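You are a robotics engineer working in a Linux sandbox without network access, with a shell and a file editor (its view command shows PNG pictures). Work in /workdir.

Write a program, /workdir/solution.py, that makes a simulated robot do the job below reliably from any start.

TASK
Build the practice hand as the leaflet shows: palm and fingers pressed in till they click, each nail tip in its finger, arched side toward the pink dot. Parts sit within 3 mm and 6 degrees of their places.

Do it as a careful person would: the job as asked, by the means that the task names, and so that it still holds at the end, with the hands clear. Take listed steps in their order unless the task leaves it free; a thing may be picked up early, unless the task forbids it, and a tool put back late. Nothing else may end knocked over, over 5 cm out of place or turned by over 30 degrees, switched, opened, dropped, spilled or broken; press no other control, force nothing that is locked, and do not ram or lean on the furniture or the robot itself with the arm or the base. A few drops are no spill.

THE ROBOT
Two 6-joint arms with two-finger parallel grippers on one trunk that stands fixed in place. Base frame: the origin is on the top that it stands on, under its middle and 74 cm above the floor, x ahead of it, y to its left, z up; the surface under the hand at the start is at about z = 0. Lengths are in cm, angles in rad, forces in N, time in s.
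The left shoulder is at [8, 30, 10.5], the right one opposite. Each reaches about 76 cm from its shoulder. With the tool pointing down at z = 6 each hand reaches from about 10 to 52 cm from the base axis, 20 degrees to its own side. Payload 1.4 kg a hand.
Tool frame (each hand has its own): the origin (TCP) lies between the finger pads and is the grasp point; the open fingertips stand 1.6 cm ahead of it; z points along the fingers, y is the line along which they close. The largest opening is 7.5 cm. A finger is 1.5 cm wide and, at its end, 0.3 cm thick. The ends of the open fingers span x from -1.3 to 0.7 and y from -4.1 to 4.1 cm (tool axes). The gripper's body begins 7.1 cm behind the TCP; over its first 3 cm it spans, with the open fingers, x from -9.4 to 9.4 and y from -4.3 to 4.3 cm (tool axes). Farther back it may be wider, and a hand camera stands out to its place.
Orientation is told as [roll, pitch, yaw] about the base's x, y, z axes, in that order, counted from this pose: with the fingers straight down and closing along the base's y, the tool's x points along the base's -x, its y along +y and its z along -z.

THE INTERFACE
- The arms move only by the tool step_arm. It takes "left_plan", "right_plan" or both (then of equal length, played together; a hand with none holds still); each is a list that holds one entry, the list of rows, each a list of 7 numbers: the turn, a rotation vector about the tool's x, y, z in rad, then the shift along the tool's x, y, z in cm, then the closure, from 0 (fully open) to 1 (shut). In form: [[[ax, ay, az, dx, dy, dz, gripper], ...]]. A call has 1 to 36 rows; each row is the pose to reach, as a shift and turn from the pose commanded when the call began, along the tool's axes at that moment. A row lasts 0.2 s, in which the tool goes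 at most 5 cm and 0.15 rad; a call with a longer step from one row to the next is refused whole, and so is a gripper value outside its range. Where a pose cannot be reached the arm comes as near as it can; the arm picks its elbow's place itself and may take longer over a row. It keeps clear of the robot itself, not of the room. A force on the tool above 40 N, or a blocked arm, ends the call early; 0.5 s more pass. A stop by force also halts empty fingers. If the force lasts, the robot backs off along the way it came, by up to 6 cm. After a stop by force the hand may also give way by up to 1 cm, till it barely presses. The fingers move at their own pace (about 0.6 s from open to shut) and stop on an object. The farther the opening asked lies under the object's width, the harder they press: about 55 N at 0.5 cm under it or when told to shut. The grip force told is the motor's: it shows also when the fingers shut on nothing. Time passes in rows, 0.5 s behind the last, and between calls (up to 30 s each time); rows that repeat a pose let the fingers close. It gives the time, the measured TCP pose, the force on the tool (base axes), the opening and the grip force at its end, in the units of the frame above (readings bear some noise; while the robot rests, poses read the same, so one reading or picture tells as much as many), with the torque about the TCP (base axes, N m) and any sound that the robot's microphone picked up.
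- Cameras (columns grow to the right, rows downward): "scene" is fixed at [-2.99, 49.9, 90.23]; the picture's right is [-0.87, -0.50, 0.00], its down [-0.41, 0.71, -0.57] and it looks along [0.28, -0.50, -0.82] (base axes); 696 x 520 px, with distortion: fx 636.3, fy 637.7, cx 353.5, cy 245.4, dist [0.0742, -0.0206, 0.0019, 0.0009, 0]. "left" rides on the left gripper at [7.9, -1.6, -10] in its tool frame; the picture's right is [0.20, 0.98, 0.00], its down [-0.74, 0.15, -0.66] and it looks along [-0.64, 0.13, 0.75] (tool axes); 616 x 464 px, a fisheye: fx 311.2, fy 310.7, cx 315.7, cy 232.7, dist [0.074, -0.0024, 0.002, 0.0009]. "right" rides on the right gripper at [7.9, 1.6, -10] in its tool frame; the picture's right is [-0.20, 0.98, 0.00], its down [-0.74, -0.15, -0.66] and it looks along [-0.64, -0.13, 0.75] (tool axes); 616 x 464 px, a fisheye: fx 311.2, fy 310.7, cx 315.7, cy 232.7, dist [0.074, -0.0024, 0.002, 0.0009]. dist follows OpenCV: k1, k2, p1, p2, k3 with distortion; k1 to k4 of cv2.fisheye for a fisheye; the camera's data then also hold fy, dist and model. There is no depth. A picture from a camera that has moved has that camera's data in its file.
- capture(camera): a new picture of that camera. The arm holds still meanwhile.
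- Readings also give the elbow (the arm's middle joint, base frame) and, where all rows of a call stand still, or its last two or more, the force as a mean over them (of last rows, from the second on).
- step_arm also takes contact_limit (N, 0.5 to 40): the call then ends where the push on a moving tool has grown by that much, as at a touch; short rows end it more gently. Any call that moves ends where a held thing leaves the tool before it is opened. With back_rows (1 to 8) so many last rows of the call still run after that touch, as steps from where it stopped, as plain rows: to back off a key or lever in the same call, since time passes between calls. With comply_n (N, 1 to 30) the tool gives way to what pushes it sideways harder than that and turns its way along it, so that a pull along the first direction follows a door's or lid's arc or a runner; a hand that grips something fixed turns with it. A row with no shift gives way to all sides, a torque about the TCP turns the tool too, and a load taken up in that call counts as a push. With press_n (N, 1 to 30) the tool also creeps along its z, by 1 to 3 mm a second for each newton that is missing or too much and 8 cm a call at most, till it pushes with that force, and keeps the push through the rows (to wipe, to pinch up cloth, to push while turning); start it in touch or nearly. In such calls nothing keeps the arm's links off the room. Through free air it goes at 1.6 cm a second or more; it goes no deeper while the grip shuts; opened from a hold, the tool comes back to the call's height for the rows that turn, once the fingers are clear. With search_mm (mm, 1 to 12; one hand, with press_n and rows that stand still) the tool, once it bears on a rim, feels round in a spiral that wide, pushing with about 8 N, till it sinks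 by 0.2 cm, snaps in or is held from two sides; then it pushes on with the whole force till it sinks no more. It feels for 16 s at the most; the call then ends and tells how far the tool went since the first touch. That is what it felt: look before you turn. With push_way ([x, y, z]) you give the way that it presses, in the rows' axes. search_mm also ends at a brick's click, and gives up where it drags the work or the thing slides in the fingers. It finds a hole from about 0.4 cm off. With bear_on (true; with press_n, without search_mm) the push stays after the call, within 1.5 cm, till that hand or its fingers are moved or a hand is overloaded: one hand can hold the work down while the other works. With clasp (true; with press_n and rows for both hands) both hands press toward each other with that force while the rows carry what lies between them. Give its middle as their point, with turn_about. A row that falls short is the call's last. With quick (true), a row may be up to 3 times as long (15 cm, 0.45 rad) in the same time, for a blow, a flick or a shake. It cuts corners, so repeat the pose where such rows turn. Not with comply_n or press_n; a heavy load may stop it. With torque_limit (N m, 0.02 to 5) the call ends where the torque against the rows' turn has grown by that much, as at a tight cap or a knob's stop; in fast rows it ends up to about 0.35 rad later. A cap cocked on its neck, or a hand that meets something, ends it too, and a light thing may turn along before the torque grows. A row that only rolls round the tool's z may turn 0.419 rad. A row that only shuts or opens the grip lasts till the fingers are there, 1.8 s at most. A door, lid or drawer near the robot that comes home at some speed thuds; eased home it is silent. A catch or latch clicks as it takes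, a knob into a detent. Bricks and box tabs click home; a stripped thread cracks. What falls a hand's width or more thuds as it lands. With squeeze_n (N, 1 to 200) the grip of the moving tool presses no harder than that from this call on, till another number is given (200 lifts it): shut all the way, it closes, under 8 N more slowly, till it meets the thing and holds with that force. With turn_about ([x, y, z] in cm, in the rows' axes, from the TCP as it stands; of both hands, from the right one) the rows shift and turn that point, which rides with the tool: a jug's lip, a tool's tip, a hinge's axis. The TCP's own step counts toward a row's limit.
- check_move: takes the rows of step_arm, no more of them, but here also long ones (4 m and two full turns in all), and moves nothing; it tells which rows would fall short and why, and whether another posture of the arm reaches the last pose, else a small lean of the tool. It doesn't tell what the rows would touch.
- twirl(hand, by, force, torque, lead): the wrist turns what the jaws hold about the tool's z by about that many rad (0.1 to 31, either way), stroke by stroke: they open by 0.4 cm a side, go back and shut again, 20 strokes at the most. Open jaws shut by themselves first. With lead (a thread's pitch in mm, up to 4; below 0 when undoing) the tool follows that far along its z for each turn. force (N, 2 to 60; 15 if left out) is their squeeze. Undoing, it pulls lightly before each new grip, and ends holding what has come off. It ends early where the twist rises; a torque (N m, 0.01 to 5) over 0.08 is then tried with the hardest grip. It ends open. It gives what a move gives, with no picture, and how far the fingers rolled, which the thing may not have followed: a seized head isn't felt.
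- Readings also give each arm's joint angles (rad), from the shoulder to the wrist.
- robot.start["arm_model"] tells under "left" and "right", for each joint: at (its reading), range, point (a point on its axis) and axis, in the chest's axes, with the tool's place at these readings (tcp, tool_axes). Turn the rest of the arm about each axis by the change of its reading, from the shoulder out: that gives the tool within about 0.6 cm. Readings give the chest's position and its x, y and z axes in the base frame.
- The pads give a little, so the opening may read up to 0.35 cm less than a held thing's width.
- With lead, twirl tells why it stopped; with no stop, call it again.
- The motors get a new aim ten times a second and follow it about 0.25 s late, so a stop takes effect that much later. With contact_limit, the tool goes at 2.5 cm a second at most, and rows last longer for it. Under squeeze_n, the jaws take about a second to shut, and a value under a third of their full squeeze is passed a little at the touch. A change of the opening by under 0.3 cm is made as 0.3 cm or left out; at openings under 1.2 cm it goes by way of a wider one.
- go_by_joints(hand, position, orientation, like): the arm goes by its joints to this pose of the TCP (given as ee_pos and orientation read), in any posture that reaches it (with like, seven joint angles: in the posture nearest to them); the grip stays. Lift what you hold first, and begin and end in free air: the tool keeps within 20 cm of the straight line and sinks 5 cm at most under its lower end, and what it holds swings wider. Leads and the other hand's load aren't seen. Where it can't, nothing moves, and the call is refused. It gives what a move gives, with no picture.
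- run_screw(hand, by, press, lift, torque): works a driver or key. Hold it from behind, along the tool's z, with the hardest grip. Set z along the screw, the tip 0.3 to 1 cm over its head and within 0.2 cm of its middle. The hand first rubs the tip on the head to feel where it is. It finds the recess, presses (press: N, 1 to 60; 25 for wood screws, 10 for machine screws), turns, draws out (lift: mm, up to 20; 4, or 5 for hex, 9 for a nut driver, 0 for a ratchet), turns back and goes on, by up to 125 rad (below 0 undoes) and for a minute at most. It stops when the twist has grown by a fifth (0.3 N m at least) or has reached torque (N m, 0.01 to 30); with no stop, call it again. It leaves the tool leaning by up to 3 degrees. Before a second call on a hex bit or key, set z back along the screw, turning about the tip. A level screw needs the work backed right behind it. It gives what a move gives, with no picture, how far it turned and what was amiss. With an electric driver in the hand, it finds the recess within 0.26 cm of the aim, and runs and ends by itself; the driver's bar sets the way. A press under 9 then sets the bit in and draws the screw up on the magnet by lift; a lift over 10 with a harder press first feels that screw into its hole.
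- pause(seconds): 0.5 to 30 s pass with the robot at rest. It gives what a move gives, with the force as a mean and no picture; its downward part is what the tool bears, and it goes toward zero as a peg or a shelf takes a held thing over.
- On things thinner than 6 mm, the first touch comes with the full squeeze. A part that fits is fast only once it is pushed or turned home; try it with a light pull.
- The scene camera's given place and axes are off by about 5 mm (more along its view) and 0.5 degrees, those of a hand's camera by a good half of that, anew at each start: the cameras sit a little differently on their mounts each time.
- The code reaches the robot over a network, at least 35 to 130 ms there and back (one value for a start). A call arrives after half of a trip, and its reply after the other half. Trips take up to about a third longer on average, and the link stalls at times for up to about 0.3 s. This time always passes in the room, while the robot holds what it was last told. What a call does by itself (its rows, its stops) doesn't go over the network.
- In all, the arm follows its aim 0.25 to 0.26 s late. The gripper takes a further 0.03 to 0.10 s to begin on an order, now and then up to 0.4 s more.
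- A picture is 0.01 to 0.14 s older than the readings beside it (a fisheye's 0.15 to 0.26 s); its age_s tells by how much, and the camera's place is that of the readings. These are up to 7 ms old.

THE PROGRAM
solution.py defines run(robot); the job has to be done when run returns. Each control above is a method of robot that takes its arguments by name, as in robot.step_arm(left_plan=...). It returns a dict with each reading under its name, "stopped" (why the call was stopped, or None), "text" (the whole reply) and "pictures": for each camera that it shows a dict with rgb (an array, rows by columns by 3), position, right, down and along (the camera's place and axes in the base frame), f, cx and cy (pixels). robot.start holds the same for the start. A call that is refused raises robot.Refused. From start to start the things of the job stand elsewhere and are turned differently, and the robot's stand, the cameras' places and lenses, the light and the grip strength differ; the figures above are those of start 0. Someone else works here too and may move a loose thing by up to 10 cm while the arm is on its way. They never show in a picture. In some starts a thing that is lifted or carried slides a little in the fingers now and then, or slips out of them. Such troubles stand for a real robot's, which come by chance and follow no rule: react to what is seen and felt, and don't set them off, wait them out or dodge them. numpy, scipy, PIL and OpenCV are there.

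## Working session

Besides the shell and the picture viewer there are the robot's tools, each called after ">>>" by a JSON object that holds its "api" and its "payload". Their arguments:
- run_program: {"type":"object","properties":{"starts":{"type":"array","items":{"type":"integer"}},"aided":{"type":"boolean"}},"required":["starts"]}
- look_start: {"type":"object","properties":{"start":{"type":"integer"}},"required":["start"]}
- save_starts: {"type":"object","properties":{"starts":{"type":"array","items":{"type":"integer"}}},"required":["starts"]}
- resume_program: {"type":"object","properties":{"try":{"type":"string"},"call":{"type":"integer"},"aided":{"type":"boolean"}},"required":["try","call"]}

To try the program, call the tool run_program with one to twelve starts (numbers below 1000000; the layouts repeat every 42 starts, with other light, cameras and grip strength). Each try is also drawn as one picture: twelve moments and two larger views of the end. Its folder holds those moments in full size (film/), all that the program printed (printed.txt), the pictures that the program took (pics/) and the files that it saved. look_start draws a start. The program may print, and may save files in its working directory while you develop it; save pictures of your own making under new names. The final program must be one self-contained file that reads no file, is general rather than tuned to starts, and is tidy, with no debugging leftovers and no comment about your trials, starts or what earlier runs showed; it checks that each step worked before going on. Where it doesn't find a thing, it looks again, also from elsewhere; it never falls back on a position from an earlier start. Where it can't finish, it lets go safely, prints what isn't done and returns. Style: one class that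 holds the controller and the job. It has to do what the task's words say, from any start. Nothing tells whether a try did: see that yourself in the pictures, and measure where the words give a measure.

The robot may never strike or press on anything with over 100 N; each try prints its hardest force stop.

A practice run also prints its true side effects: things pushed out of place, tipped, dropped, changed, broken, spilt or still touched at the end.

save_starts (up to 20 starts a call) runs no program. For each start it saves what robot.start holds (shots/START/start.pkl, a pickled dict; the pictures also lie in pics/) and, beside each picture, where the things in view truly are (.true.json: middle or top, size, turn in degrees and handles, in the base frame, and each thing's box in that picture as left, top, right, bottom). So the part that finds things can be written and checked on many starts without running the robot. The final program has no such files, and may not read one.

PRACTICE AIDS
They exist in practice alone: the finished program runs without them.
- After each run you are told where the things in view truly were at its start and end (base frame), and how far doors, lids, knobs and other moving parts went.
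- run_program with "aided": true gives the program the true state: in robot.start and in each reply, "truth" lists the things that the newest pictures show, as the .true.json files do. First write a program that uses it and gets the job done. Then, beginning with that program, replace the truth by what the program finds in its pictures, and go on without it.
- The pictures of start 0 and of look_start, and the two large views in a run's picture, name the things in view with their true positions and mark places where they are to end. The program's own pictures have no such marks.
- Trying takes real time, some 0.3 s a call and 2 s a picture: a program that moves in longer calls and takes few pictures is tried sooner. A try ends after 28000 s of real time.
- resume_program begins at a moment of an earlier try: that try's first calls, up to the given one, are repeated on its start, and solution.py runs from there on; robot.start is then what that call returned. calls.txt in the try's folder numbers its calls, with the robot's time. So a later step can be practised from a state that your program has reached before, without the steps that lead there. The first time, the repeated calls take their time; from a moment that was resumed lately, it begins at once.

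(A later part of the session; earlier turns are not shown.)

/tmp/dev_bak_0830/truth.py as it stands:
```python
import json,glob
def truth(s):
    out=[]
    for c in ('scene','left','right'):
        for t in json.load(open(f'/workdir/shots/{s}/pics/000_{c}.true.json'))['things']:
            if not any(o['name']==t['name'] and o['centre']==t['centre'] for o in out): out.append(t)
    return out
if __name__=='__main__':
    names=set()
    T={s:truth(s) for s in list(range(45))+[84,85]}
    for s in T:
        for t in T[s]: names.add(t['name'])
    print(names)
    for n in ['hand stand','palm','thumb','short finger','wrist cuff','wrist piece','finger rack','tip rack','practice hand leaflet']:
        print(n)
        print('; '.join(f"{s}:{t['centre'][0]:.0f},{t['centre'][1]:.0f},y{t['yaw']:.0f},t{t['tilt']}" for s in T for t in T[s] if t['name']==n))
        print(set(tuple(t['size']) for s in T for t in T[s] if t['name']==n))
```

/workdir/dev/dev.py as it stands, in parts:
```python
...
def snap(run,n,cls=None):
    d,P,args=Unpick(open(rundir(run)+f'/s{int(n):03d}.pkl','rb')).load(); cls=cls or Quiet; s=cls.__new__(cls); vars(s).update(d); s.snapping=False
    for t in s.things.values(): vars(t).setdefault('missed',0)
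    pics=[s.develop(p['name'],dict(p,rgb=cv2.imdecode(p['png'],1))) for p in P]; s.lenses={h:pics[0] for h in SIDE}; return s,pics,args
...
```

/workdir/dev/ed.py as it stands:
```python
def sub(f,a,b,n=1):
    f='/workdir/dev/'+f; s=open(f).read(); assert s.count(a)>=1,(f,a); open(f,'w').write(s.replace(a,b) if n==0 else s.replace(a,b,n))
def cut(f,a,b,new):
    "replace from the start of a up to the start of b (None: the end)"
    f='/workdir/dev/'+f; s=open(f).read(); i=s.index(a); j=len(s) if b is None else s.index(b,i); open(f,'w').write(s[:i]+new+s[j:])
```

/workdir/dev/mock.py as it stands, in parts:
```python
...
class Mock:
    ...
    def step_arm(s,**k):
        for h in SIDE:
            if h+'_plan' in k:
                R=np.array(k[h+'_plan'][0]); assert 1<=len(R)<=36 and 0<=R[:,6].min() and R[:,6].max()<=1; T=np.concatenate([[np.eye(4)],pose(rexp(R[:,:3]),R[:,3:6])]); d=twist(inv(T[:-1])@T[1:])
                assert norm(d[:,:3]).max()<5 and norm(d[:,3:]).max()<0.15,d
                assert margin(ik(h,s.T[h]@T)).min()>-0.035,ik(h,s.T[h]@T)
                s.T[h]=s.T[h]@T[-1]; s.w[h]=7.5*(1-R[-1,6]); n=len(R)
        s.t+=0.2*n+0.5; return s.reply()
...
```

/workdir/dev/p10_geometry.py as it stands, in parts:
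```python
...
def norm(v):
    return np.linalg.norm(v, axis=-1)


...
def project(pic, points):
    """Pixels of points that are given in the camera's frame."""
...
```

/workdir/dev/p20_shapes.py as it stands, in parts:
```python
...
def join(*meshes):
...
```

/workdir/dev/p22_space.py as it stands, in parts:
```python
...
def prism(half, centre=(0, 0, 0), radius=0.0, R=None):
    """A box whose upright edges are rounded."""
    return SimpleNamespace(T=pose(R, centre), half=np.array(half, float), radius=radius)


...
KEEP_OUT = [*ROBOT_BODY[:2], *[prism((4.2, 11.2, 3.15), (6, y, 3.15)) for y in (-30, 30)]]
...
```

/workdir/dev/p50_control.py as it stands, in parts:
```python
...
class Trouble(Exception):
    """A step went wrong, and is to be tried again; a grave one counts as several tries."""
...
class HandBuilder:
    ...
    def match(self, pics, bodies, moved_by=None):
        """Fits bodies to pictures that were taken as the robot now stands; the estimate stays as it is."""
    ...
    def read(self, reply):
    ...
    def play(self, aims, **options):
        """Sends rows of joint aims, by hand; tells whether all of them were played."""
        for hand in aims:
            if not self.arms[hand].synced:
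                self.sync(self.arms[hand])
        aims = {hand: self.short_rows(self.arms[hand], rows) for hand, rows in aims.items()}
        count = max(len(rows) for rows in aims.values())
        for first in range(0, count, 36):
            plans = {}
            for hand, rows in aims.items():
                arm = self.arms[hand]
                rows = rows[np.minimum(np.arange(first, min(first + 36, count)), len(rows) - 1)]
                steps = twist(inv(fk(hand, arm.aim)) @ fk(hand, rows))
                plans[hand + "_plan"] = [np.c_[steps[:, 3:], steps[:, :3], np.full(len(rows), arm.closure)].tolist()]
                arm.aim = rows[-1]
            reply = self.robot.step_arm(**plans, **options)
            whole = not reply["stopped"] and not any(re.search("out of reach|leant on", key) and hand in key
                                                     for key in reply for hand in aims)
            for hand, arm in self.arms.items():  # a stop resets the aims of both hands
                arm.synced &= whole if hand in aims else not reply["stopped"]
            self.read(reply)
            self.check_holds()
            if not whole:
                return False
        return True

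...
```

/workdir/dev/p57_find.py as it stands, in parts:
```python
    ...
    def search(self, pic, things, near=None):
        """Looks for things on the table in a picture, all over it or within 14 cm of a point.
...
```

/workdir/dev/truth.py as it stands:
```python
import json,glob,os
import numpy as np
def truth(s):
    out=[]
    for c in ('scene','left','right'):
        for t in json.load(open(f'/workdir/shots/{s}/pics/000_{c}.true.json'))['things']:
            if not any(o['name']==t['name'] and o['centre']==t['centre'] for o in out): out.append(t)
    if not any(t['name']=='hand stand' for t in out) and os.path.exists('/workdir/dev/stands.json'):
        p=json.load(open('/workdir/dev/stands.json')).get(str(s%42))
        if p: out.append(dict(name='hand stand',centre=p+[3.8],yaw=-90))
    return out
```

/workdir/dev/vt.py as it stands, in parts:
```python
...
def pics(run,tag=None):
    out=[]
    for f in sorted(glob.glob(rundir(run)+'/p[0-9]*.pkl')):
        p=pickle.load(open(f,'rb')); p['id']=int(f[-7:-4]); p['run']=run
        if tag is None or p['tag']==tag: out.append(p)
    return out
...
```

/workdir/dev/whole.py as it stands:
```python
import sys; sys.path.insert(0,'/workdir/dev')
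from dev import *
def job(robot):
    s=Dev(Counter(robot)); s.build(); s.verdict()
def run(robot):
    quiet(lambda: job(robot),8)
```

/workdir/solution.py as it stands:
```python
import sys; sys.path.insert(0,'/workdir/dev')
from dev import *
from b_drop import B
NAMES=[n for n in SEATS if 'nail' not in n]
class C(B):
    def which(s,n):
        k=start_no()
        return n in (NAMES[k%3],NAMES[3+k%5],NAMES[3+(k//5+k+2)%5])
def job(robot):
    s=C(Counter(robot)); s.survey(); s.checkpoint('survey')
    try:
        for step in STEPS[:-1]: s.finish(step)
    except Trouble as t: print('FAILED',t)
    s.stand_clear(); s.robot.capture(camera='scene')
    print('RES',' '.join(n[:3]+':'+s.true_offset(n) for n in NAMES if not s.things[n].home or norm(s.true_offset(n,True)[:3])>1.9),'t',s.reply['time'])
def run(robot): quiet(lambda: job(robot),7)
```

```bash
cd /workdir/dev; cat > t2.py <<'EOF'
from dev import *
import time,glob,re
for d in sorted(glob.glob('/workdir/runs/04[24]_start*')):
    run=d.split('/')[-1]; L=open(d+'/log.txt').read().splitlines(); out=[]
    S=[l for l in L if re.match(r' +search \d+ (purpl|yello|teal )',l)]
    for l in S[:5]:
        n=int(l.split()[1])
        try: s,pics,args=snap(run,n)
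        except Exception as e: continue
        things,near=args[0],args[1]; t=things[0]
        for x in s.things.values(): vars(x).setdefault('fell',False); vars(x).setdefault('arched',np.inf)
        s.search(pics[0],things,near)
        out.append('%d:%s>%s'%(n,re.search(r'[+-]\d\.\d/\d+',l).group(0) if re.search(r'[+-]\d\.\d/\d+',l) else '?','-' if t.T is None else '%.1f,z%.1f,t%.2f'%(t.merit,app(t.T,[0,0,1.7])[2],1-abs(t.T[2,1]))))
    print(run,' '.join(out),flush=True)
EOF
timeout 550 python t2.py
```

```text
042_start168 31:+2.2/72>2.2,z0.2,t0.00 32:+1.9/66>1.9,z0.2,t0.00 35:+1.7/62>1.7,z0.2,t0.00 38:+2.0/66>2.0,z0.2,t0.00 41:-1.7/57>-
042_start171 34:+2.2/74>2.2,z0.2,t0.00 35:+2.1/74>2.1,z0.2,t0.00 38:+2.2/76>2.2,z0.2,t0.00 44:+1.8/65>1.8,z0.2,t0.00 45:+2.0/67>2.0,z0.2,t0.00
042_start180 27:+2.3/75>2.3,z0.2,t0.00 28:+2.1/67>2.1,z0.2,t0.00 31:+2.0/57>2.0,z0.1,t0.00 35:+2.2/71>2.2,z0.3,t0.02 38:+2.0/62>2.0,z0.2,t0.00
042_start182 33:+2.1/73>2.1,z0.2,t0.00 34:+1.9/75>1.9,z0.2,t0.00 37:+0.0/100>0.0,z0.2,t0.00 39:+2.1/74>2.1,z0.2,t0.00 45:+1.9/55>1.8,z1.5,t0.02
044_start168 173:-1.4/52>- 176:-1.2/40>- 190:-1.7/58>- 200:-1.3/43>- 201:-1.4/52>-
044_start171 34:+2.3/75>2.3,z1.3,t0.00 35:+2.3/77>2.3,z1.5,t0.00 58:+2.0/69>2.0,z0.1,t0.01 59:+2.0/66>2.0,z0.2,t0.00 70:+2.1/73>2.1,z0.2,t0.00
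044_start180 27:+2.2/74>2.2,z1.3,t0.01 28:+2.3/71>2.3,z1.5,t0.02 51:+1.9/65>1.9,z0.2,t0.00 52:-1.6/48>- 53:+2.1/73>2.1,z0.2,t0.00
044_start182 33:+2.0/72>2.0,z0.2,t0.00 34:-1.6/49>- 35:+2.1/75>2.1,z0.2,t0.00 36:+2.0/66>2.0,z0.2,t0.00 39:-2.0/56>-
```

```bash
cd /workdir/dev; cat build.py; cat p10_geometry.py; cat p20_shapes.py; sed -n 80,200p p22_space.py
```

```text
import glob
def source():
    s=''.join(open(f).read() for f in sorted(glob.glob('/workdir/dev/p[0-9][0-9]_*.py')))
    return ''.join(l for l in s.splitlines(True) if not l.rstrip().endswith('# DEV'))
if __name__=='__main__':
    open('/workdir/solution.py','w').write(source())
import re
from types import SimpleNamespace

import cv2
import numpy as np
from scipy.spatial.distance import cdist
from scipy.spatial.transform import Rotation

# ---------------------------------------------------------------- geometry
# Lengths are in cm. Poses are 4 x 4 matrices; most helpers take stacks of them.


def turn(axis, angle):
    """Rotation about the x, y or z axis (0, 1 or 2)."""
    angle = np.asarray(angle, float)
    i, j = (axis + 1) % 3, (axis + 2) % 3
    R = np.zeros(angle.shape + (3, 3))
    R[..., axis, axis] = 1
    R[..., i, i] = R[..., j, j] = np.cos(angle)
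    R[..., j, i] = np.sin(angle)
    R[..., i, j] = -np.sin(angle)
    return R


def rx(angle):
    return turn(0, angle)


def ry(angle):
    return turn(1, angle)


def rz(angle):
    return turn(2, angle)


def rexp(vector):
    return Rotation.from_rotvec(vector).as_matrix()


def rlog(R):
    return Rotation.from_matrix(R).as_rotvec()


def pose(R=None, p=(0, 0, 0)):
    R = np.eye(3) if R is None else np.asarray(R)
    p = np.asarray(p, float)
    T = np.zeros(np.broadcast_shapes(R.shape[:-2], p.shape[:-1]) + (4, 4))
    T[..., :3, :3], T[..., :3, 3], T[..., 3, 3] = R, p, 1
    return T


def shift(x, y, z):
    return pose(None, (x, y, z))


def inv(T):
    R = np.swapaxes(T[..., :3, :3], -1, -2)
    return pose(R, -(R @ T[..., :3, 3:])[..., 0])


def app(T, points):
    """Points (one, or rows of them) carried by a pose or by a stack of poses."""
    points = np.asarray(points, float)
    if points.ndim == 1:
        return T[..., :3, :3] @ points + T[..., :3, 3]
    return points @ np.swapaxes(T[..., :3, :3], -1, -2) + T[..., None, :3, 3]


def twist(T):
    return np.concatenate([T[..., :3, 3], rlog(T[..., :3, :3])], -1)


def nudge(x):
    return pose(rexp(x[..., 3:]), x[..., :3])


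def adjoint(T):
    """Carries a small motion (shift, turn) from the frame T into its parent frame."""
    R = T[:3, :3]
    return np.block([[R, np.cross(T[:3, 3], R.T).T], [np.zeros((3, 3)), R]])


def norm(v):
    return np.linalg.norm(v, axis=-1)


def unit(v):
    v = np.asarray(v, float)
    return v / (norm(v)[..., None] + 1e-12)


def wrap(angle):
    return (angle + np.pi) % (2 * np.pi) - np.pi


def grid(*axes):
    """Every combination of the given values, as one flat array for each axis."""
    return [a.ravel() for a in np.meshgrid(*axes, indexing="ij")]


# ---------------------------------------------------------------- the arms
# Joints here: base yaw, shoulder, elbow, wrist pitch, wrist yaw, wrist roll.

SIDE = {"left": 1, "right": -1}
OTHER = {"left": "right", "right": "left"}
LOW = np.array([-2.5, -1.53, 0.55, -1.53, -1.53, -2.05])
HIGH = np.array([2.5, 2.05, 3.05, 1.53, 1.53, 2.05])
STIFFNESS = np.array([80.0, 80, 80, 10, 10, 10])  # N m / rad
FLANGE = np.array([[0.0, 0, 1], [0, 1, 0], [-1, 0, 0]])
DOWN = np.diag([-1.0, 1, -1])
WRIST_TO_TCP = np.array([4.4, 0, 16.63])
FULL_OPENING = 7.5


def shoulder(hand):
    return np.array([6, 30 * SIDE[hand], 10.5])


def chain(hand, q):
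    """The tool's pose, and a point and the axis of each joint."""
    q = np.moveaxis(np.asarray(q, float), -1, 0)
    R1 = rz(q[0])
    base = shoulder(hand) + 0 * R1[..., 0]
    upper = base + 2 * R1[..., 0]
    elbow = upper + 26.4 * (R1 @ ry(q[1]))[..., 2]
    pitch = elbow + R1 @ ry(q[1] + q[2] - np.pi / 2) @ [24.5, 0, 6]
    R4 = R1 @ ry(q[1] + q[2] + q[3] - np.pi / 2)
    wrist = pitch + 7.4 * R4[..., 0]
    R = R4 @ rz(q[4]) @ rx(q[5]) @ FLANGE
    points = np.stack([base, upper, elbow, pitch, wrist, wrist], -2)
    axes = np.stack([R1[..., 2], R1[..., 1], R1[..., 1], R1[..., 1], R4[..., 2], R[..., 2]], -2)
    return pose(R, wrist + R @ WRIST_TO_TCP), points, axes


def fk(hand, q):
    return chain(hand, q)[0]


def jacobian(hand, q, point):
    """Speed of a point on the tool and the tool's spin, for each joint (6 x 6)."""
    _, points, axes = chain(hand, q)
    return np.vstack([np.cross(axes, point - points).T, axes.T])


def ik(hand, T):
    """Joint angles for a tool pose; out of reach, the elbow lies beyond its range."""
    R = T[..., :3, :3]
    w = np.moveaxis(T[..., :3, 3] - R @ WRIST_TO_TCP - shoulder(hand), -1, 0)
    yaw = np.arctan2(w[1], w[0])
    M = rz(-yaw) @ R @ FLANGE.T
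    slope = np.arctan2(-M[..., 2, 0], M[..., 0, 0])
    x, z = np.hypot(w[0], w[1]) - 2 - 7.4 * np.cos(slope), w[2] + 7.4 * np.sin(slope)
    fore = np.hypot(24.5, 6)
    c = (x * x + z * z - 26.4 ** 2 - fore ** 2) / (2 * 26.4 * fore)
    bend = np.arccos(np.clip(c, -1, 1))
    q2 = np.arctan2(x, z) - np.arctan2(fore * np.sin(bend), 26.4 + fore * np.cos(bend))
    q3 = bend + np.arctan2(6, 24.5)
    return np.stack([yaw, q2, q3, wrap(slope + np.pi / 2 - q2 - q3),
                     np.arcsin(np.clip(M[..., 1, 0], -1, 1)), np.arctan2(-M[..., 1, 2], M[..., 1, 1])], -1)


def margin(q):
    """How far the joints stay from their ends (rad)."""
    return np.minimum(q - LOW, HIGH - q).min(-1)


def leeway(q):
    """About how far the tool may be turned before a joint meets its end; a wrist bent far aside has little."""
    ends = np.minimum(q - LOW, HIGH - q)
    ends[..., [3, 5]] *= np.cos(q[..., 4:5])
    return ends.min(-1)


def weight_torque(hand, q):
    """Rough torque of the arm's own weight on each joint (N m)."""
    T, p, axes = chain(hand, q)
    z = T[..., :3, 2]
    links = [((p[..., 1, :] + p[..., 2, :]) / 2, 1.3), ((p[..., 2, :] + p[..., 3, :]) / 2, 0.9),
             (p[..., 4, :], 0.45), (p[..., 4, :] + 3 * z, 0.35), (p[..., 4, :] + 9 * z, 0.6)]
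    torque = 0
    for last, (centre, mass) in enumerate(links, 1):
        moment = np.cross(centre[..., None, :] - p, [0, 0, -0.0981 * mass])
        torque = torque + (moment * axes).sum(-1) * (np.arange(6) <= last)
    return torque


def nominal_mount(hand):
    """A hand camera's pose in its tool frame."""
    s = SIDE[hand]
    axes = [[0.2034 * s, 0.9791, 0], [-0.738, 0.1533 * s, -0.6572], [-0.6435, 0.1337 * s, 0.7537]]
    return pose(rexp(rlog(np.transpose(axes))), [7.9, -1.62 * s, -10])


# ---------------------------------------------------------------- cameras


def project(pic, points):
    """Pixels of points that are given in the camera's frame."""
    d, (x, y, z) = pic["dist"], np.moveaxis(np.asarray(points, float), -1, 0)
    if pic["model"] == "fisheye":
        r = np.hypot(x, y) + 1e-9
        t = np.arctan2(r, z)
        s = t * t
        k = t * (1 + s * (d[0] + s * (d[1] + s * (d[2] + s * d[3])))) / r
        u, v = x * k, y * k
    else:
        a, b = x / np.maximum(z, 0.1), y / np.maximum(z, 0.1)
        s = np.minimum(a * a + b * b, 2)
        k = 1 + s * (d[0] + s * (d[1] + s * d[4]))
        u = a * k + 2 * d[2] * a * b + d[3] * (s + 2 * a * a)
        v = b * k + 2 * d[3] * a * b + d[2] * (s + 2 * b * b)
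    return np.stack([u * pic["f"] + pic["cx"], v * pic["fy"] + pic["cy"]], -1)


def rays(pic, pixels):
    """Unit rays through pixels, in the camera's frame."""
    d, (u, v) = pic["dist"], np.moveaxis(np.asarray(pixels, float), -1, 0)
    a, b = (u - pic["cx"]) / pic["f"], (v - pic["cy"]) / pic["fy"]
    if pic["model"] == "fisheye":
        t = r = np.hypot(a, b) + 1e-12
        for _ in range(8):
            s = t * t
            t = r / (1 + s * (d[0] + s * (d[1] + s * (d[2] + s * d[3]))))
        return np.stack([a / r * np.sin(t), b / r * np.sin(t), np.cos(t)], -1)
    x, y = a, b
    for _ in range(6):
        s = x * x + y * y
        k = 1 + s * (d[0] + s * (d[1] + s * d[4]))
        x, y = ((a - 2 * d[2] * x * y - d[3] * (s + 2 * x * x)) / k,
                (b - 2 * d[3] * x * y - d[2] * (s + 2 * y * y)) / k)
    return unit(np.stack([x, y, np.ones_like(x)], -1))


def in_picture(pic, pixels, border=4):
    height, width = pic["rgb"].shape[:2]
    inside = (pixels > border).all(-1) & (pixels < [width - 1 - border, height - 1 - border]).all(-1)
    if pic["model"] == "fisheye":
        inside &= norm(pixels - [pic["cx"], pic["cy"]]) < 1.15 * pic["f"] - border
    return inside



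# ---------------------------------------------------------------- surfaces
# Tones are log colour ratios (red to green, yellow to blue), with grey at zero.

(GREY, TABLE, SKIN, WOOD, GOLD, PINK, RED, PURPLE, YELLOW, TEAL, BLUE), UNSEEN = range(11), -1
TONES = np.array([[0, 0], [-0.13, 0.01], [0.29, 0.31], [0.22, 0.45], [0.27, 0.85], [0.9, 0.1],
                  [1.1, 0.75], [0.36, -0.44], [0.13, 1.1], [-0.6, -0.28], [-0.31, -0.7]])


def surface(corners, faces, tone, crease=0.7):
    """Triangles with their normals and edges; an edge is sharp where it bends by over `crease`."""
    corners, faces = np.asarray(corners, float), np.asarray(faces)
    a, b, c = np.moveaxis(corners[faces], 1, 0)
    normals = unit(np.cross(b - a, c - a))
    edges = np.sort(np.stack([faces, np.roll(faces, -1, 1)], -1).reshape(-1, 2), 1)
    keys = edges @ [len(corners), 1]
    first = np.unique(keys, return_index=True)[1]
    last = len(keys) - 1 - np.unique(keys[::-1], return_index=True)[1]
    sharp = (first == last) | ((normals[first // 3] * normals[last // 3]).sum(1) < np.cos(crease))
    return SimpleNamespace(corners=corners, faces=faces, normals=normals, edges=edges[first],
                           sides=np.c_[first, last] // 3, sharp=sharp, tones=np.full(len(first), tone))


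def loft(rings, tone, crease=0.7):
    """A closed skin over a row of rings."""
    rings = np.asarray(rings, float)
    m, n = rings.shape[:2]
    k, l = np.arange(n), (np.arange(n) + 1) % n
    i, j = ((np.arange(m - 1)[:, None] * n + x).ravel() for x in (k, l))
    cap, top = np.full(n, m * n), (m - 1) * n
    faces = np.vstack([np.c_[i, j, j + n], np.c_[i, j + n, i + n], np.c_[cap, l, k], np.c_[cap + 1, k + top, l + top]])
    corners = np.vstack([rings.reshape(-1, 3), rings[0].mean(0), rings[-1].mean(0)])
    return surface(corners, faces if np.linalg.det(corners[faces]).sum() > 0 else faces[:, ::-1], tone, crease)


def patch(ring, tone, up=True):
    """A mark or the mouth of a hole, seen from one side only."""
    k = np.arange(len(ring))
    faces = np.c_[np.full(len(k), len(k)), k, np.roll(k, -1)]
    return surface(np.vstack([ring, np.mean(ring, 0)]), faces if up else faces[:, ::-1], tone)


def oval(a, b, z, x=0.0, y=0.0, count=32, power=2.0):
    t = np.arange(count) * 2 * np.pi / count
    r = (abs(np.cos(t)) ** power + abs(np.sin(t)) ** power) ** (-1 / power)
    return np.c_[x + a * r * np.cos(t), y + b * r * np.sin(t), np.full(count, float(z))]


def rect(a, b, z, x=0.0, y=0.0):
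    return np.array([[x + a, y + b, z], [x - a, y + b, z], [x - a, y - b, z], [x + a, y - b, z]], float)


def rounded(a, b, radius, z):
    ring = oval(radius, radius, z, count=12)
    corners = rect(a - radius, b - radius, 0)
    return np.vstack([corner + ring[np.arange(3 * k, 3 * k + 4) % 12] for k, corner in enumerate(corners)])


def join(*meshes):
    corners = np.cumsum([0] + [len(m.corners) for m in meshes])
    faces = np.cumsum([0] + [len(m.faces) for m in meshes])
    starts = {"faces": corners, "edges": corners, "sides": faces}
    return SimpleNamespace(**{
        key: np.concatenate([vars(m)[key] + starts[key][k] if key in starts else vars(m)[key]
                             for k, m in enumerate(meshes)]) for key in vars(meshes[0])})


def moved(mesh, T):
    return SimpleNamespace(**dict(vars(mesh), corners=app(T, mesh.corners), normals=mesh.normals @ T[:3, :3].T))


def jaw_mesh(side):
    levels = ((1.463, -0.586, -0.015, 0.269), (-1.194, -2.93, 0.103, 0.75), (-5.0, -6.284, 0.273, 2.344),
              (-7.0, -8.3, 0.35, 2.8))
    mesh = loft([[[0.69, side * inner, z], [0.69, side * outer, z], [x, side * (inner + 0.3), z], [x, side * inner, z]]
                 for z, x, inner, outer in levels], GREY, np.pi)
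    mesh.tones[mesh.corners[mesh.edges, 2].min(1) < -5.01] = UNSEEN
    return mesh


JAWS = {side: jaw_mesh(side) for side in (-1, 1)}
GRIPPER_BODY = loft([rect(5, 5.5, -6.1, -4), rect(5, 5.5, -12, -4)], UNSEEN)


def gripper_mesh(opening):
    return join(*[moved(JAWS[side], shift(0, side * opening / 2, 0)) for side in JAWS], GRIPPER_BODY)
        gaps[k] = np.minimum(gaps[k], distance(s, flat[k, :3]) - flat[k, 3])
    return gaps.reshape(balls.shape[:-1]).min(-1)


def gap_to_balls(balls, others, far=6.0):
    flat = balls.reshape(-1, 4)
    gaps = np.full(len(flat), far)
    for ball in others:
        k = np.flatnonzero(abs(flat[:, 1] - ball[1]) - flat[:, 3] < ball[3] + far)
        gaps[k] = np.minimum(gaps[k], norm(flat[k, :3] - ball[:3]) - flat[k, 3] - ball[3])
    return gaps.reshape(balls.shape[:-1]).min(-1)


def gap_to_own_arm(balls, links):
    """The gap between a hand's balls and the upper part of its arm."""
    balls, upper = balls[..., None, :], links[..., None, :5, :]
    return (norm(balls[..., :3] - upper[..., :3]) - balls[..., 3] - upper[..., 3]).min((-1, -2))


def gap_to_table(balls):
    return (balls[..., 2] - balls[..., 3]).min(-1)


ROBOT_BODY = [prism((5.3, 5.3, 4.5), (0, 0, 4.5), 5.3), prism((2.8, 2.8, 50), (-15, 0, 53), 2.8, ry(-0.31)),
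              *[prism((4.2, 10.5, 0.9), (6, y, 0.9)) for y in (-30, 30)],
              *[prism((4.5, 4.5, 4), (6, y, 4), 4) for y in (-30, 30)]]
KEEP_OUT = [*ROBOT_BODY[:2], *[prism((4.2, 11.2, 3.15), (6, y, 3.15)) for y in (-30, 30)]]
FIXTURES = [*KEEP_OUT, prism((100, 10, 100), (40, -63, 50)), prism((10, 100, 100), (88, 0, 50))]
LOW_THINGS, LEAFLET_ZONE = prism((30, 60, 5), (46, 0, 5)), prism((20, 60, 15), (66, 0, 6), 0, ry(0.47))
CORNER_WALLS = [prism((10, 100, 100), rz(yaw) @ [74, 0, 50], 0, rz(yaw)) for yaw in (-np.pi / 4, np.pi / 4)]
BACK_WALL = prism((100, 10, 100), (0, 52, 50))  # as seen from the stand
OPEN_TABLE = np.array([33.0, 0, 0])
NOBODY = np.zeros((0, 4))
JAW_BALLS, BODY_BALLS, LINK_BALLS = len(jaw_balls(0)), len(gripper_balls("left")), len(link_balls("left", LOW))


def between(a, b, step=0.05):
    """Joint angles along the straight way from a to b, without a."""
    count = max(int(np.ceil(abs(b - a).max() / step)), 1)
    return a + (b - a) * np.arange(1, count + 1)[:, None] / count


def find_route(start, goal, room, likely, rng, wanted=2.3):
    """Corners of a way through joint space; room(q) tells the gap that postures leave."""
    ends = np.array([start, goal])
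    at_ends = np.minimum(room(ends), wanted) - 0.25

    def free(a, b):
        q = between(a, b, 0.04)
        need = np.minimum(at_ends + 6 * abs(q[:, None] - ends).max(-1), wanted).min(-1)
        return (room(q[::4]) >= need[::4]).all() and (room(q) >= need).all()

    if free(start, goal):
        return [goal]
    weights = np.array([1, 1, 1, 0.5, 0.5, 0.3])
    trees = [[(start, [])], [(goal, [])]]
    for attempt, spread in enumerate((0.0, 0.2, 0.35, 0.5, 0.7) + (0.15, 0.3, 0.5) * 4):
        seeds = np.array([q for q, _ in min(trees, key=len)]) if attempt > 4 else np.vstack([likely, ends, ends.mean(0)])
        vias = likely if spread == 0 else (
            seeds[rng.integers(len(seeds), size=150)] + rng.normal(0, spread, (150, 6)) * [0.6, 0.6, 0.6, 1, 1, 1])
        vias = np.clip(vias, LOW + 0.05, HIGH - 0.05)
        vias = vias[room(vias) >= wanted]
        for via in (vias if attempt > 4 else vias[np.argsort(norm((vias[:, None] - ends) * weights).sum(1))])[:16]:
            ways = []
            for tree in trees:
                near = sorted(tree[1:], key=lambda knot: norm((knot[0] - via) * weights))[:2]
                way = next((path + [via] for q, path in tree[:1] + near if free(q, via)), None)
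                if way:
                    tree.append((via, way))
                    ways.append(way)
            if len(ways) == 2:
                return ways[0] + ways[1][-2::-1] + [goal]
    return None
```

```bash
cd /workdir/dev; cat p30_vision.py; cat lib.py | head -40
```

```text
# ---------------------------------------------------------------- fitting shapes to pictures

OPPONENT = np.array([[0.3, 0.5, 0.2], [1.6, -1.6, 0], [0.5, 0.5, -1.0]], np.float32)


def chroma(rgb):
    r, g, b = np.moveaxis(np.log(np.maximum(rgb, 0) + 4), -1, 0)
    return np.stack([r - g, (r + g) / 2 - b], -1)


def likeness(rgb, tones):
    """How well colours go with tones, from 0 to 1; lenient, for light and shade."""
    want = TONES[tones]
    return 1 / (1 + (norm(chroma(rgb) - want) / (0.13 + 0.35 * norm(want))) ** 4)


def sample(image, pixels):
    xy = np.asarray(pixels, np.float32)
    return cv2.remap(image, xy[..., 0], xy[..., 1], cv2.INTER_CUBIC, borderMode=cv2.BORDER_REPLICATE)


def subset(points, keep):
    return SimpleNamespace(**{key: value[keep] for key, value in vars(points).items()})


def outline(pic, mesh, T, gap):
    """Points, `gap` pixels apart, on the outline and the creases of a mesh at T in the camera's frame."""
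    corners = app(T, mesh.corners)
    front = (((mesh.normals @ T[:3, :3].T) * corners[mesh.faces[:, 0]]).sum(1) < 0)[mesh.sides]
    rim = front[:, 0] != front[:, 1]
    edge = np.flatnonzero((rim | (mesh.sharp & front[:, 0])) & (mesh.tones != UNSEEN))
    ends = corners[mesh.edges[edge]]
    lengths = norm(np.diff(project(pic, ends), axis=1))[:, 0] * (ends[..., 2].min(1) > 1)
    marks = np.r_[0, np.cumsum(lengths)]
    gap = max(gap, marks[-1] / 450)
    at = np.arange(gap / 2, marks[-1], gap)
    k = np.searchsorted(marks, at) - 1
    share, edge, a, b = ((at - marks[k]) / lengths[k])[:, None], edge[k], ends[k, 0], ends[k, 1]
    point = a + (b - a) * share
    pixel = project(pic, point)
    normal = unit(project(pic, point + 0.01 * unit(b - a)) - pixel)[:, ::-1] * [1, -1]
    face = corners[mesh.faces[np.where(front[edge, 0], *mesh.sides[edge].T)]].mean(1)
    normal *= -np.sign(((project(pic, point + 0.01 * unit(face - point)) - pixel) * normal).sum(1))[:, None]
    points = SimpleNamespace(point=point, local=app(inv(T), point), pixel=pixel, normal=normal, edge=edge,
                             share=share, tone=mesh.tones[edge], rim=rim[edge])
    return subset(points, in_picture(pic, pixel))


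def depth(directions, mesh, T):
    """The distance along unit rays to a mesh; infinite where they miss it."""
    corners, result = app(T, mesh.corners), np.full(len(directions), np.inf)
    middle = (corners.max(0) + corners.min(0)) / 2
    beyond = middle @ middle - norm(corners - middle).max() ** 2
    near = np.flatnonzero(directions @ middle > np.sqrt(beyond)) if beyond > 0 else np.arange(len(directions))
    if len(near):
        normals, faces = mesh.normals @ T[:3, :3].T, corners[mesh.faces]
        offsets = (normals * faces[:, 0]).sum(1)
        normals, faces, offsets = normals[offsets < 0], faces[offsets < 0], offsets[offsets < 0]
        walls, d = np.cross(faces, np.roll(faces, -1, 1)).astype(np.float32), directions[near].astype(np.float32)
        i, j = np.nonzero((d @ walls[:, 0].T <= 0) & (d @ walls[:, 1].T <= 0) & (d @ walls[:, 2].T <= 0))
        np.minimum.at(result, near[i], offsets[j] / np.minimum((d[i] * normals[j]).sum(1), -1e-9))
    return result


def behind_balls(points, balls):
    """Which points are hidden from the origin; both may come in stacks."""
    along = unit(points) @ np.swapaxes(balls[..., :3], -1, -2)
    clear = (norm(balls[..., :3]) ** 2 - balls[..., 3] ** 2)[..., None, :]
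    return ((along > 0) & (along < norm(points)[..., None]) & (along ** 2 > clear)).any(-1)


def seen_outline(item, gap=3.0, apart=0.0):
    """The outline of an item, without what other things hide or nearly hide, and creases that run close by its rim."""
    pic = item.pic
    points = outline(pic, item.mesh, item.T, gap)
    if len(points.point):
        points = subset(points, depth(unit(points.point), item.mesh, item.T) > norm(points.point) - 0.1)
        points = subset(points, ~behind_balls(points.point, pic["balls"]))
    beside = rays(pic, np.vstack([points.pixel + side * points.normal for side in (-2.5, 2.5)]))
    nearest = np.full(len(beside), np.inf)
    for other in pic["items"]:
        if other is not item:
            nearest = np.minimum(nearest, depth(beside, other.mesh, other.T))
    points = subset(points, nearest.reshape(2, -1).min(0) > norm(points.point) - 0.3)
    alike = abs(points.normal @ points.normal[points.rim].T) > 0.8
    return subset(points, points.rim | ~(alike & (cdist(points.pixel, points.pixel[points.rim]) < apart)).any(1))


def edge_worth(points, inner, outer, contrast, plain):
    """How much steps of colour look like the edges that are expected at these points."""
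    tone, rim = points.tone[:, None], points.rim[:, None]
    inside, outside = likeness(inner, tone), likeness(outer, tone)
    fits = np.where(rim, inside * (1 - 0.6 * outside * (tone != GREY)), np.maximum(inside, outside))
    return contrast ** 2 / (contrast ** 2 + plain ** 2) * (0.1 + 0.9 * fits)


def grain(soft):
    """The usual step of colour that noise alone makes in a picture."""
    colours = cv2.blur(soft, (1, 3))[60:-60, 60:-60] @ OPPONENT.T
    return np.median(norm(colours[:, 2:] - (colours[:, 1:-1] + colours[:, :-2]) / 2))


def find_edges(pic, points, reach):
    """Adds to each point the four best steps of colour across its line: offsets in pixels, and worth."""
    steps = np.arange(-reach - 2, reach + 2.01, 0.5)
    line = points.pixel[:, None] + steps[:, None] * points.normal[:, None]
    along = (points.normal[:, ::-1] * [-1, 1])[:, None]
    profile = sum(sample(pic["soft"], line + k * along) for k in (-1, 0, 1)) / 3
    colours, at = profile @ OPPONENT.T, (steps[3:] + steps[:-3])[1:-1] / 2
    rise = norm(colours[:, 3:] - colours[:, :-3])
    beyond_noise = np.sqrt(np.maximum(rise ** 2 - (2 * pic["grain"]) ** 2, 0))
    contrast = (beyond_noise / ((colours[:, 3:, 0] + colours[:, :-3, 0]) / 2 + 25))[:, 1:-1]
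    contrast *= (rise[:, 1:-1] > rise[:, :-2]) & (rise[:, 1:-1] >= rise[:, 2:])
    i, k = np.arange(len(rise))[:, None], np.argsort(-contrast * np.exp(-0.5 * (at / reach) ** 2), axis=1)[:, :4]
    a, b, c = rise[i, k], rise[i, k + 1], rise[i, k + 2]
    points.offsets = at[k] + 0.25 * np.clip((a - c) / np.minimum(a - 2 * b + c, -1e-6), -2, 2)
    worth = edge_worth(points, profile[i, np.maximum(k - 2, 0)], profile[i, np.minimum(k + 7, len(steps) - 1)],
                       contrast[i, k], 0.05)
    points.worth = worth * np.sqrt(contrast[i, k] / (contrast[i, k].max(1, keepdims=True) + 1e-6))


def pixel_rates(pic, T, local):
    """Where points of a body appear, and how fast they move there with a small motion of the body."""
    point = app(T, local)
    pixel = project(pic, point)
    rates = np.stack([project(pic, point + 1e-3 * axis) - pixel for axis in T[:3, :3].T], -1) * 1e3
    return pixel, np.concatenate([rates, np.cross(local[:, None], rates)], -1)


def misfit(item, sigma):
    """For each point: how far off its edge lies, how sure that is, and the rates for the item's motion."""
    points = item.points
    pixel, rates = pixel_rates(item.pic, item.T, points.local)
    offsets = points.offsets - ((pixel - points.pixel) * points.normal).sum(1)[:, None]
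    odds = points.worth * np.exp(-0.5 * (offsets / sigma) ** 2)
    total = odds.sum(1)
    return ((odds ** 2 * offsets).sum(1) / ((odds ** 2).sum(1) + 1e-12), total / (total + 0.15),
            np.einsum("ni,nij->nj", points.normal, rates))


def best_shift(item, points, spread):
    """The shift in the picture, within a 2 x 2 covariance, that lays an outline best on edges."""
    reach = min(3 * np.sqrt(np.linalg.eigvalsh(spread)[1]), 60)
    step = max(1.5, reach / 16)
    shifts = np.stack(grid(*[np.arange(-(reach // step), reach // step + 1) * step] * 2), -1)
    far = ((shifts @ np.linalg.inv(spread)) * shifts).sum(1)
    shifts, far = shifts[far < 10], far[far < 10]
    points = subset(points, slice(None, None, 1 + len(points.point) // 100))
    inner, outer = (sample(item.pic["soft"], (points.pixel + side * points.normal)[:, None] + shifts)
                    for side in (-0.5 - step, 0.5 + step))
    contrast = norm((inner - outer) @ OPPONENT.T) / ((inner + outer) @ OPPONENT[0] / 2 + 25)
    return shifts[np.argmax(edge_worth(points, inner, outer, contrast, 0.12).mean(0) - 0.008 * far)]


def fit_items(items, expected, spread):
    """Moves items onto the edges in their pictures.

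    Their motions (six numbers each) are known beforehand as a mean and a covariance. Gives the
    fitted motions and the weight that the pictures lend them; each item gets a score from 0 to 1.
    """
    starts, motions, size = [item.T for item in items], np.zeros(len(expected)), len(expected)
    slots = [slice(k, k + 6) for k in range(0, size, 6)]

    def carry():
        for item, start, slot in zip(items, starts, slots):
            item.T = start @ nudge(motions[slot])

    unsure, reach = spread.copy(), 2.0
    for item, slot in zip(items, slots):
        points = seen_outline(item, 4.0)
        if len(points.point) < 12:
            continue
        rates = pixel_rates(item.pic, item.T, points.local)[1]
        mean = rates.mean(0)
        blur = mean @ unsure[slot, slot] @ mean.T + 0.5 * np.eye(2)
        if np.trace(blur) > 2.5 ** 2:
            gain = unsure[:, slot] @ mean.T @ np.linalg.inv(blur + np.eye(2))
            motions += gain @ best_shift(item, points, blur)
            unsure -= gain @ mean @ unsure[slot]
            carry()
        reach = max(reach, 2.5 * np.sqrt(np.einsum("nij,jk,nik->", rates, unsure[slot, slot], rates) / len(rates)))
    for reach in [r for r in (12, 6) if r < 1.7 * reach] + [3, 2]:
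        for item in items:
            item.points = seen_outline(item, 4.0 if reach > 2 else 2.5, reach + 2.5)
            if len(item.points.point):
                find_edges(item.pic, item.points, reach)
        for sigma in np.geomspace(reach / 2, max(reach / 6, 0.6), 4):
            weight, pull = np.zeros((size, size)), np.zeros(size)
            for item, slot in zip(items, slots):
                if len(item.points.point):
                    off, sure, rates = misfit(item, sigma)
                    rates = np.c_[rates, item.points.rim]
                    weighted = rates.T * sure * (reach > 2 or sure.mean() > 0.35) / (1.5 * sigma) ** 2
                    H, b = weighted @ rates, weighted @ off
                    swell = H[:6, 6] / (H[6, 6] + 1 / 0.25 ** 2)
                    weight[slot, slot], pull[slot] = H[:6, :6] - np.outer(swell, H[6, :6]), b[:6] - swell * b[6]
            motions = expected + spread @ np.linalg.solve(np.eye(size) + weight @ spread,
                                                          pull + weight @ (motions - expected))
            carry()
    for item in items:
        item.count = len(item.points.point)
        item.score = misfit(item, 0.8)[1].mean() if item.count else 0.0
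    return motions, weight
import os; os.environ["OMP_NUM_THREADS"]=os.environ["OPENBLAS_NUM_THREADS"]="1"
# dev: everything of the final program plus helpers
import glob,pickle,time,sys,os
import linecache
_src=''.join(open(f).read() for f in sorted(glob.glob('/workdir/dev/p[0-9][0-9]_*.py')))
linecache.cache['all']=(len(_src),None,_src.splitlines(True),'all'); exec(compile(_src,'all','exec'))
np.set_printoptions(precision=3,suppress=True,linewidth=200)
NS=SimpleNamespace; d2r=np.pi/180
def rundir(run): return sorted(glob.glob(f"/workdir/runs/{run}*"),key=len)[0]
def load(run,i): return pickle.load(open(rundir(run)+f'/p{i:03d}.pkl','rb'))
def sheet(ims,cols):
    h=max(i.shape[0] for i in ims); w=max(i.shape[1] for i in ims); rows=-(-len(ims)//cols); S=np.zeros((rows*h,cols*w,3),np.uint8)
    for k,i in enumerate(ims): S[k//cols*h:k//cols*h+i.shape[0],k%cols*w:k%cols*w+i.shape[1]]=i
    return S
def show(ims,cols,name='a'): cv2.imwrite(f'/workdir/out/{name}.png',sheet(ims,cols))
def draw(pic,items=(),size=400,box=None,text='',pad=12,dots=True,rad=12):
    im=(255*(pic['rgb'][:,:,::-1]/255.)**0.75).astype(np.uint8); P=[]
    for it in items:
        if it.pic is not pic and it.pic['rgb'] is not pic['rgb']: continue
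        if hasattr(it,'points') and len(it.points.point): P.append((project(pic,app(it.T,it.points.local)),misfit(it,0.8)[1]))
        elif not hasattr(it,'points'):
            p=seen_outline(it,2.5); P.append((p.pixel,np.full(len(p.pixel),-1)))
    if box is None:
        uv=np.vstack([p for p,_ in P]) if P and sum(len(p) for p,_ in P) else np.array([[0,0],[im.shape[1],im.shape[0]]]); box=np.r_[uv.min(0)-pad,uv.max(0)+pad]
    box=np.clip(np.array(box).astype(int),0,[im.shape[1],im.shape[0]]*2); sc=size/max(box[2]-box[0],box[3]-box[1],1)
    im=cv2.resize(im[box[1]:box[3],box[0]:box[2]],None,fx=sc,fy=sc,interpolation=cv2.INTER_CUBIC)
    for uv,w in P if dots else ():
        for p,a in zip(uv,w): cv2.circle(im,tuple(np.rint(((p-box[:2]+.5)*sc-.5)*16).astype(int)),rad,(0,255,0) if a>0.5 else (0,0,255) if a>=0 else (255,255,0),-1,cv2.LINE_AA,4)
    im=im[::-1,::-1].copy() if pic['model']=='fisheye' else im
    cv2.putText(im,text,(3,14),0,0.45,(0,255,255),1); return im
def fmt(x): return '(%5.1f %5.1f %5.1f|%4.1f %4.1f %4.1f)'%(*(x[:3]*10),*(x[3:]/d2r))
def camera_pose(pic):
    return pose(rexp(rlog(np.transpose([pic["right"], pic["down"], pic["along"]]))), pic["position"])
```

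```bash
cd /workdir/dev; cat > e.py <<'EOF'
from ed import *
sub('p10_geometry.py','import re\n','''"""Builds the practice hand in the order of its leaflet, with both arms and their two hand cameras.

Each part has a small mesh whose outline is fitted to the pictures. One estimate, with its covariance,
holds the errors of the arms, the mounts of the cameras and the poses of all the things, and every
picture refines it. Grips and ways are planned against that estimate; a part that can't be seated with
the grip that lifts it is passed from hand to hand. While one hand seats a part the other watches.
Each step is checked by sight, by the jaws' opening or by the click, and is tried again where it failed.
"""
import re
''')
cut('p10_geometry.py','def project(pic, points):',None,'''def project(pic, points):
    """Pixels of points that are given in the frame of a fisheye camera."""
    d, (x, y, z) = pic["dist"], np.moveaxis(np.asarray(points, float), -1, 0)
    r = np.hypot(x, y) + 1e-9
    t = np.arctan2(r, z)
    s = t * t
    k = t * (1 + s * (d[0] + s * (d[1] + s * (d[2] + s * d[3])))) / r
    return np.stack([x * k * pic["f"] + pic["cx"], y * k * pic["fy"] + pic["cy"]], -1)


def rays(pic, pixels):
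    """Unit rays through pixels, in the camera's frame."""
    d, (u, v) = pic["dist"], np.moveaxis(np.asarray(pixels, float), -1, 0)
    a, b = (u - pic["cx"]) / pic["f"], (v - pic["cy"]) / pic["fy"]
    t = r = np.hypot(a, b) + 1e-12
    for _ in range(8):
        s = t * t
        t = r / (1 + s * (d[0] + s * (d[1] + s * (d[2] + s * d[3]))))
    return np.stack([a / r * np.sin(t), b / r * np.sin(t), np.cos(t)], -1)


def in_picture(pic, pixels, border=4):
    height, width = pic["rgb"].shape[:2]
    inside = (pixels > border).all(-1) & (pixels < [width - 1 - border, height - 1 - border]).all(-1)
    return inside & (norm(pixels - [pic["cx"], pic["cy"]]) < 1.15 * pic["f"] - border)

''')
sub('p50_control.py','''            reply = self.robot.step_arm(**plans, **options)
''','''            try:
                reply = self.robot.step_arm(**plans, **options)
            except self.robot.Refused as refusal:
                for hand in aims:
                    self.arms[hand].synced = False
                raise Trouble(f"a move was refused: {refusal}")
''')
sub('p22_space.py','''FIXTURES = [*KEEP_OUT, prism((100, 10, 100), (40, -63, 50)), prism((10, 100, 100), (88, 0, 50))]
''','''FIXTURES = [*KEEP_OUT, prism((100, 10, 100), (40, -63, 50)), prism((10, 100, 100), (88, 0, 50))]  # and the work's bounds
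# Where things and walls may stand; the arms keep out of there till they have seen better.
''')
EOF
python e.py; python build.py; cd ..; python - <<'EOF'
import re,ast
s=open('solution.py').read()
print(len(s.splitlines()), max(map(len,s.splitlines())), sum(len(l)>120 for l in s.splitlines()))
t=ast.parse(s)
names=[n.name for n in ast.walk(t) if isinstance(n,(ast.FunctionDef,ast.ClassDef))]
for n in t.body:
    if isinstance(n,ast.Assign):
        for x in ast.walk(n.targets[0]):
            if isinstance(x,ast.Name): names.append(x.id)
print('unused',[n for n in names if len(re.findall(r'\b'+n+r'\b',s))<2])
print('blank runs',[i for i,m in enumerate(zip(*[s.splitlines()[k:] for k in range(3)])) if not any(m)])
EOF
python -m pyflakes solution.py 2>&1 | head; python -m pycodestyle --max-line-length=135 solution.py 2>&1 | head -5; grep -n "print(" solution.py
```

```text
2471 142 58
unused []
blank runs []
python3.13: No module named pyflakes
python3.13: No module named pycodestyle
2428:                print(f"{part.name}: {trouble}")
2453:                    print(trouble)
2464:            print(trouble)
2467:        print("Not done: " + ", ".join(missing) if missing else "The hand is built.")
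```

```bash
cd /workdir/dev; cp whole.py /workdir/solution.py; python blind.py 3 2>&1 | tail -3
```

```text
3 cu:l1.0,noeye wr:l0.4,noeye pa:H,r0.4 in:r0.5 mi:r0.9 ri:r1.5 th:H,r1.4 sh:S,H,r1.0 re:l1.1,tl0.6 pu:r1.1,tl0.7 ye:r1.1,tl0.7 te:r1.1,tl0.7 bl:r1.0,tl0.7 1354/73
```

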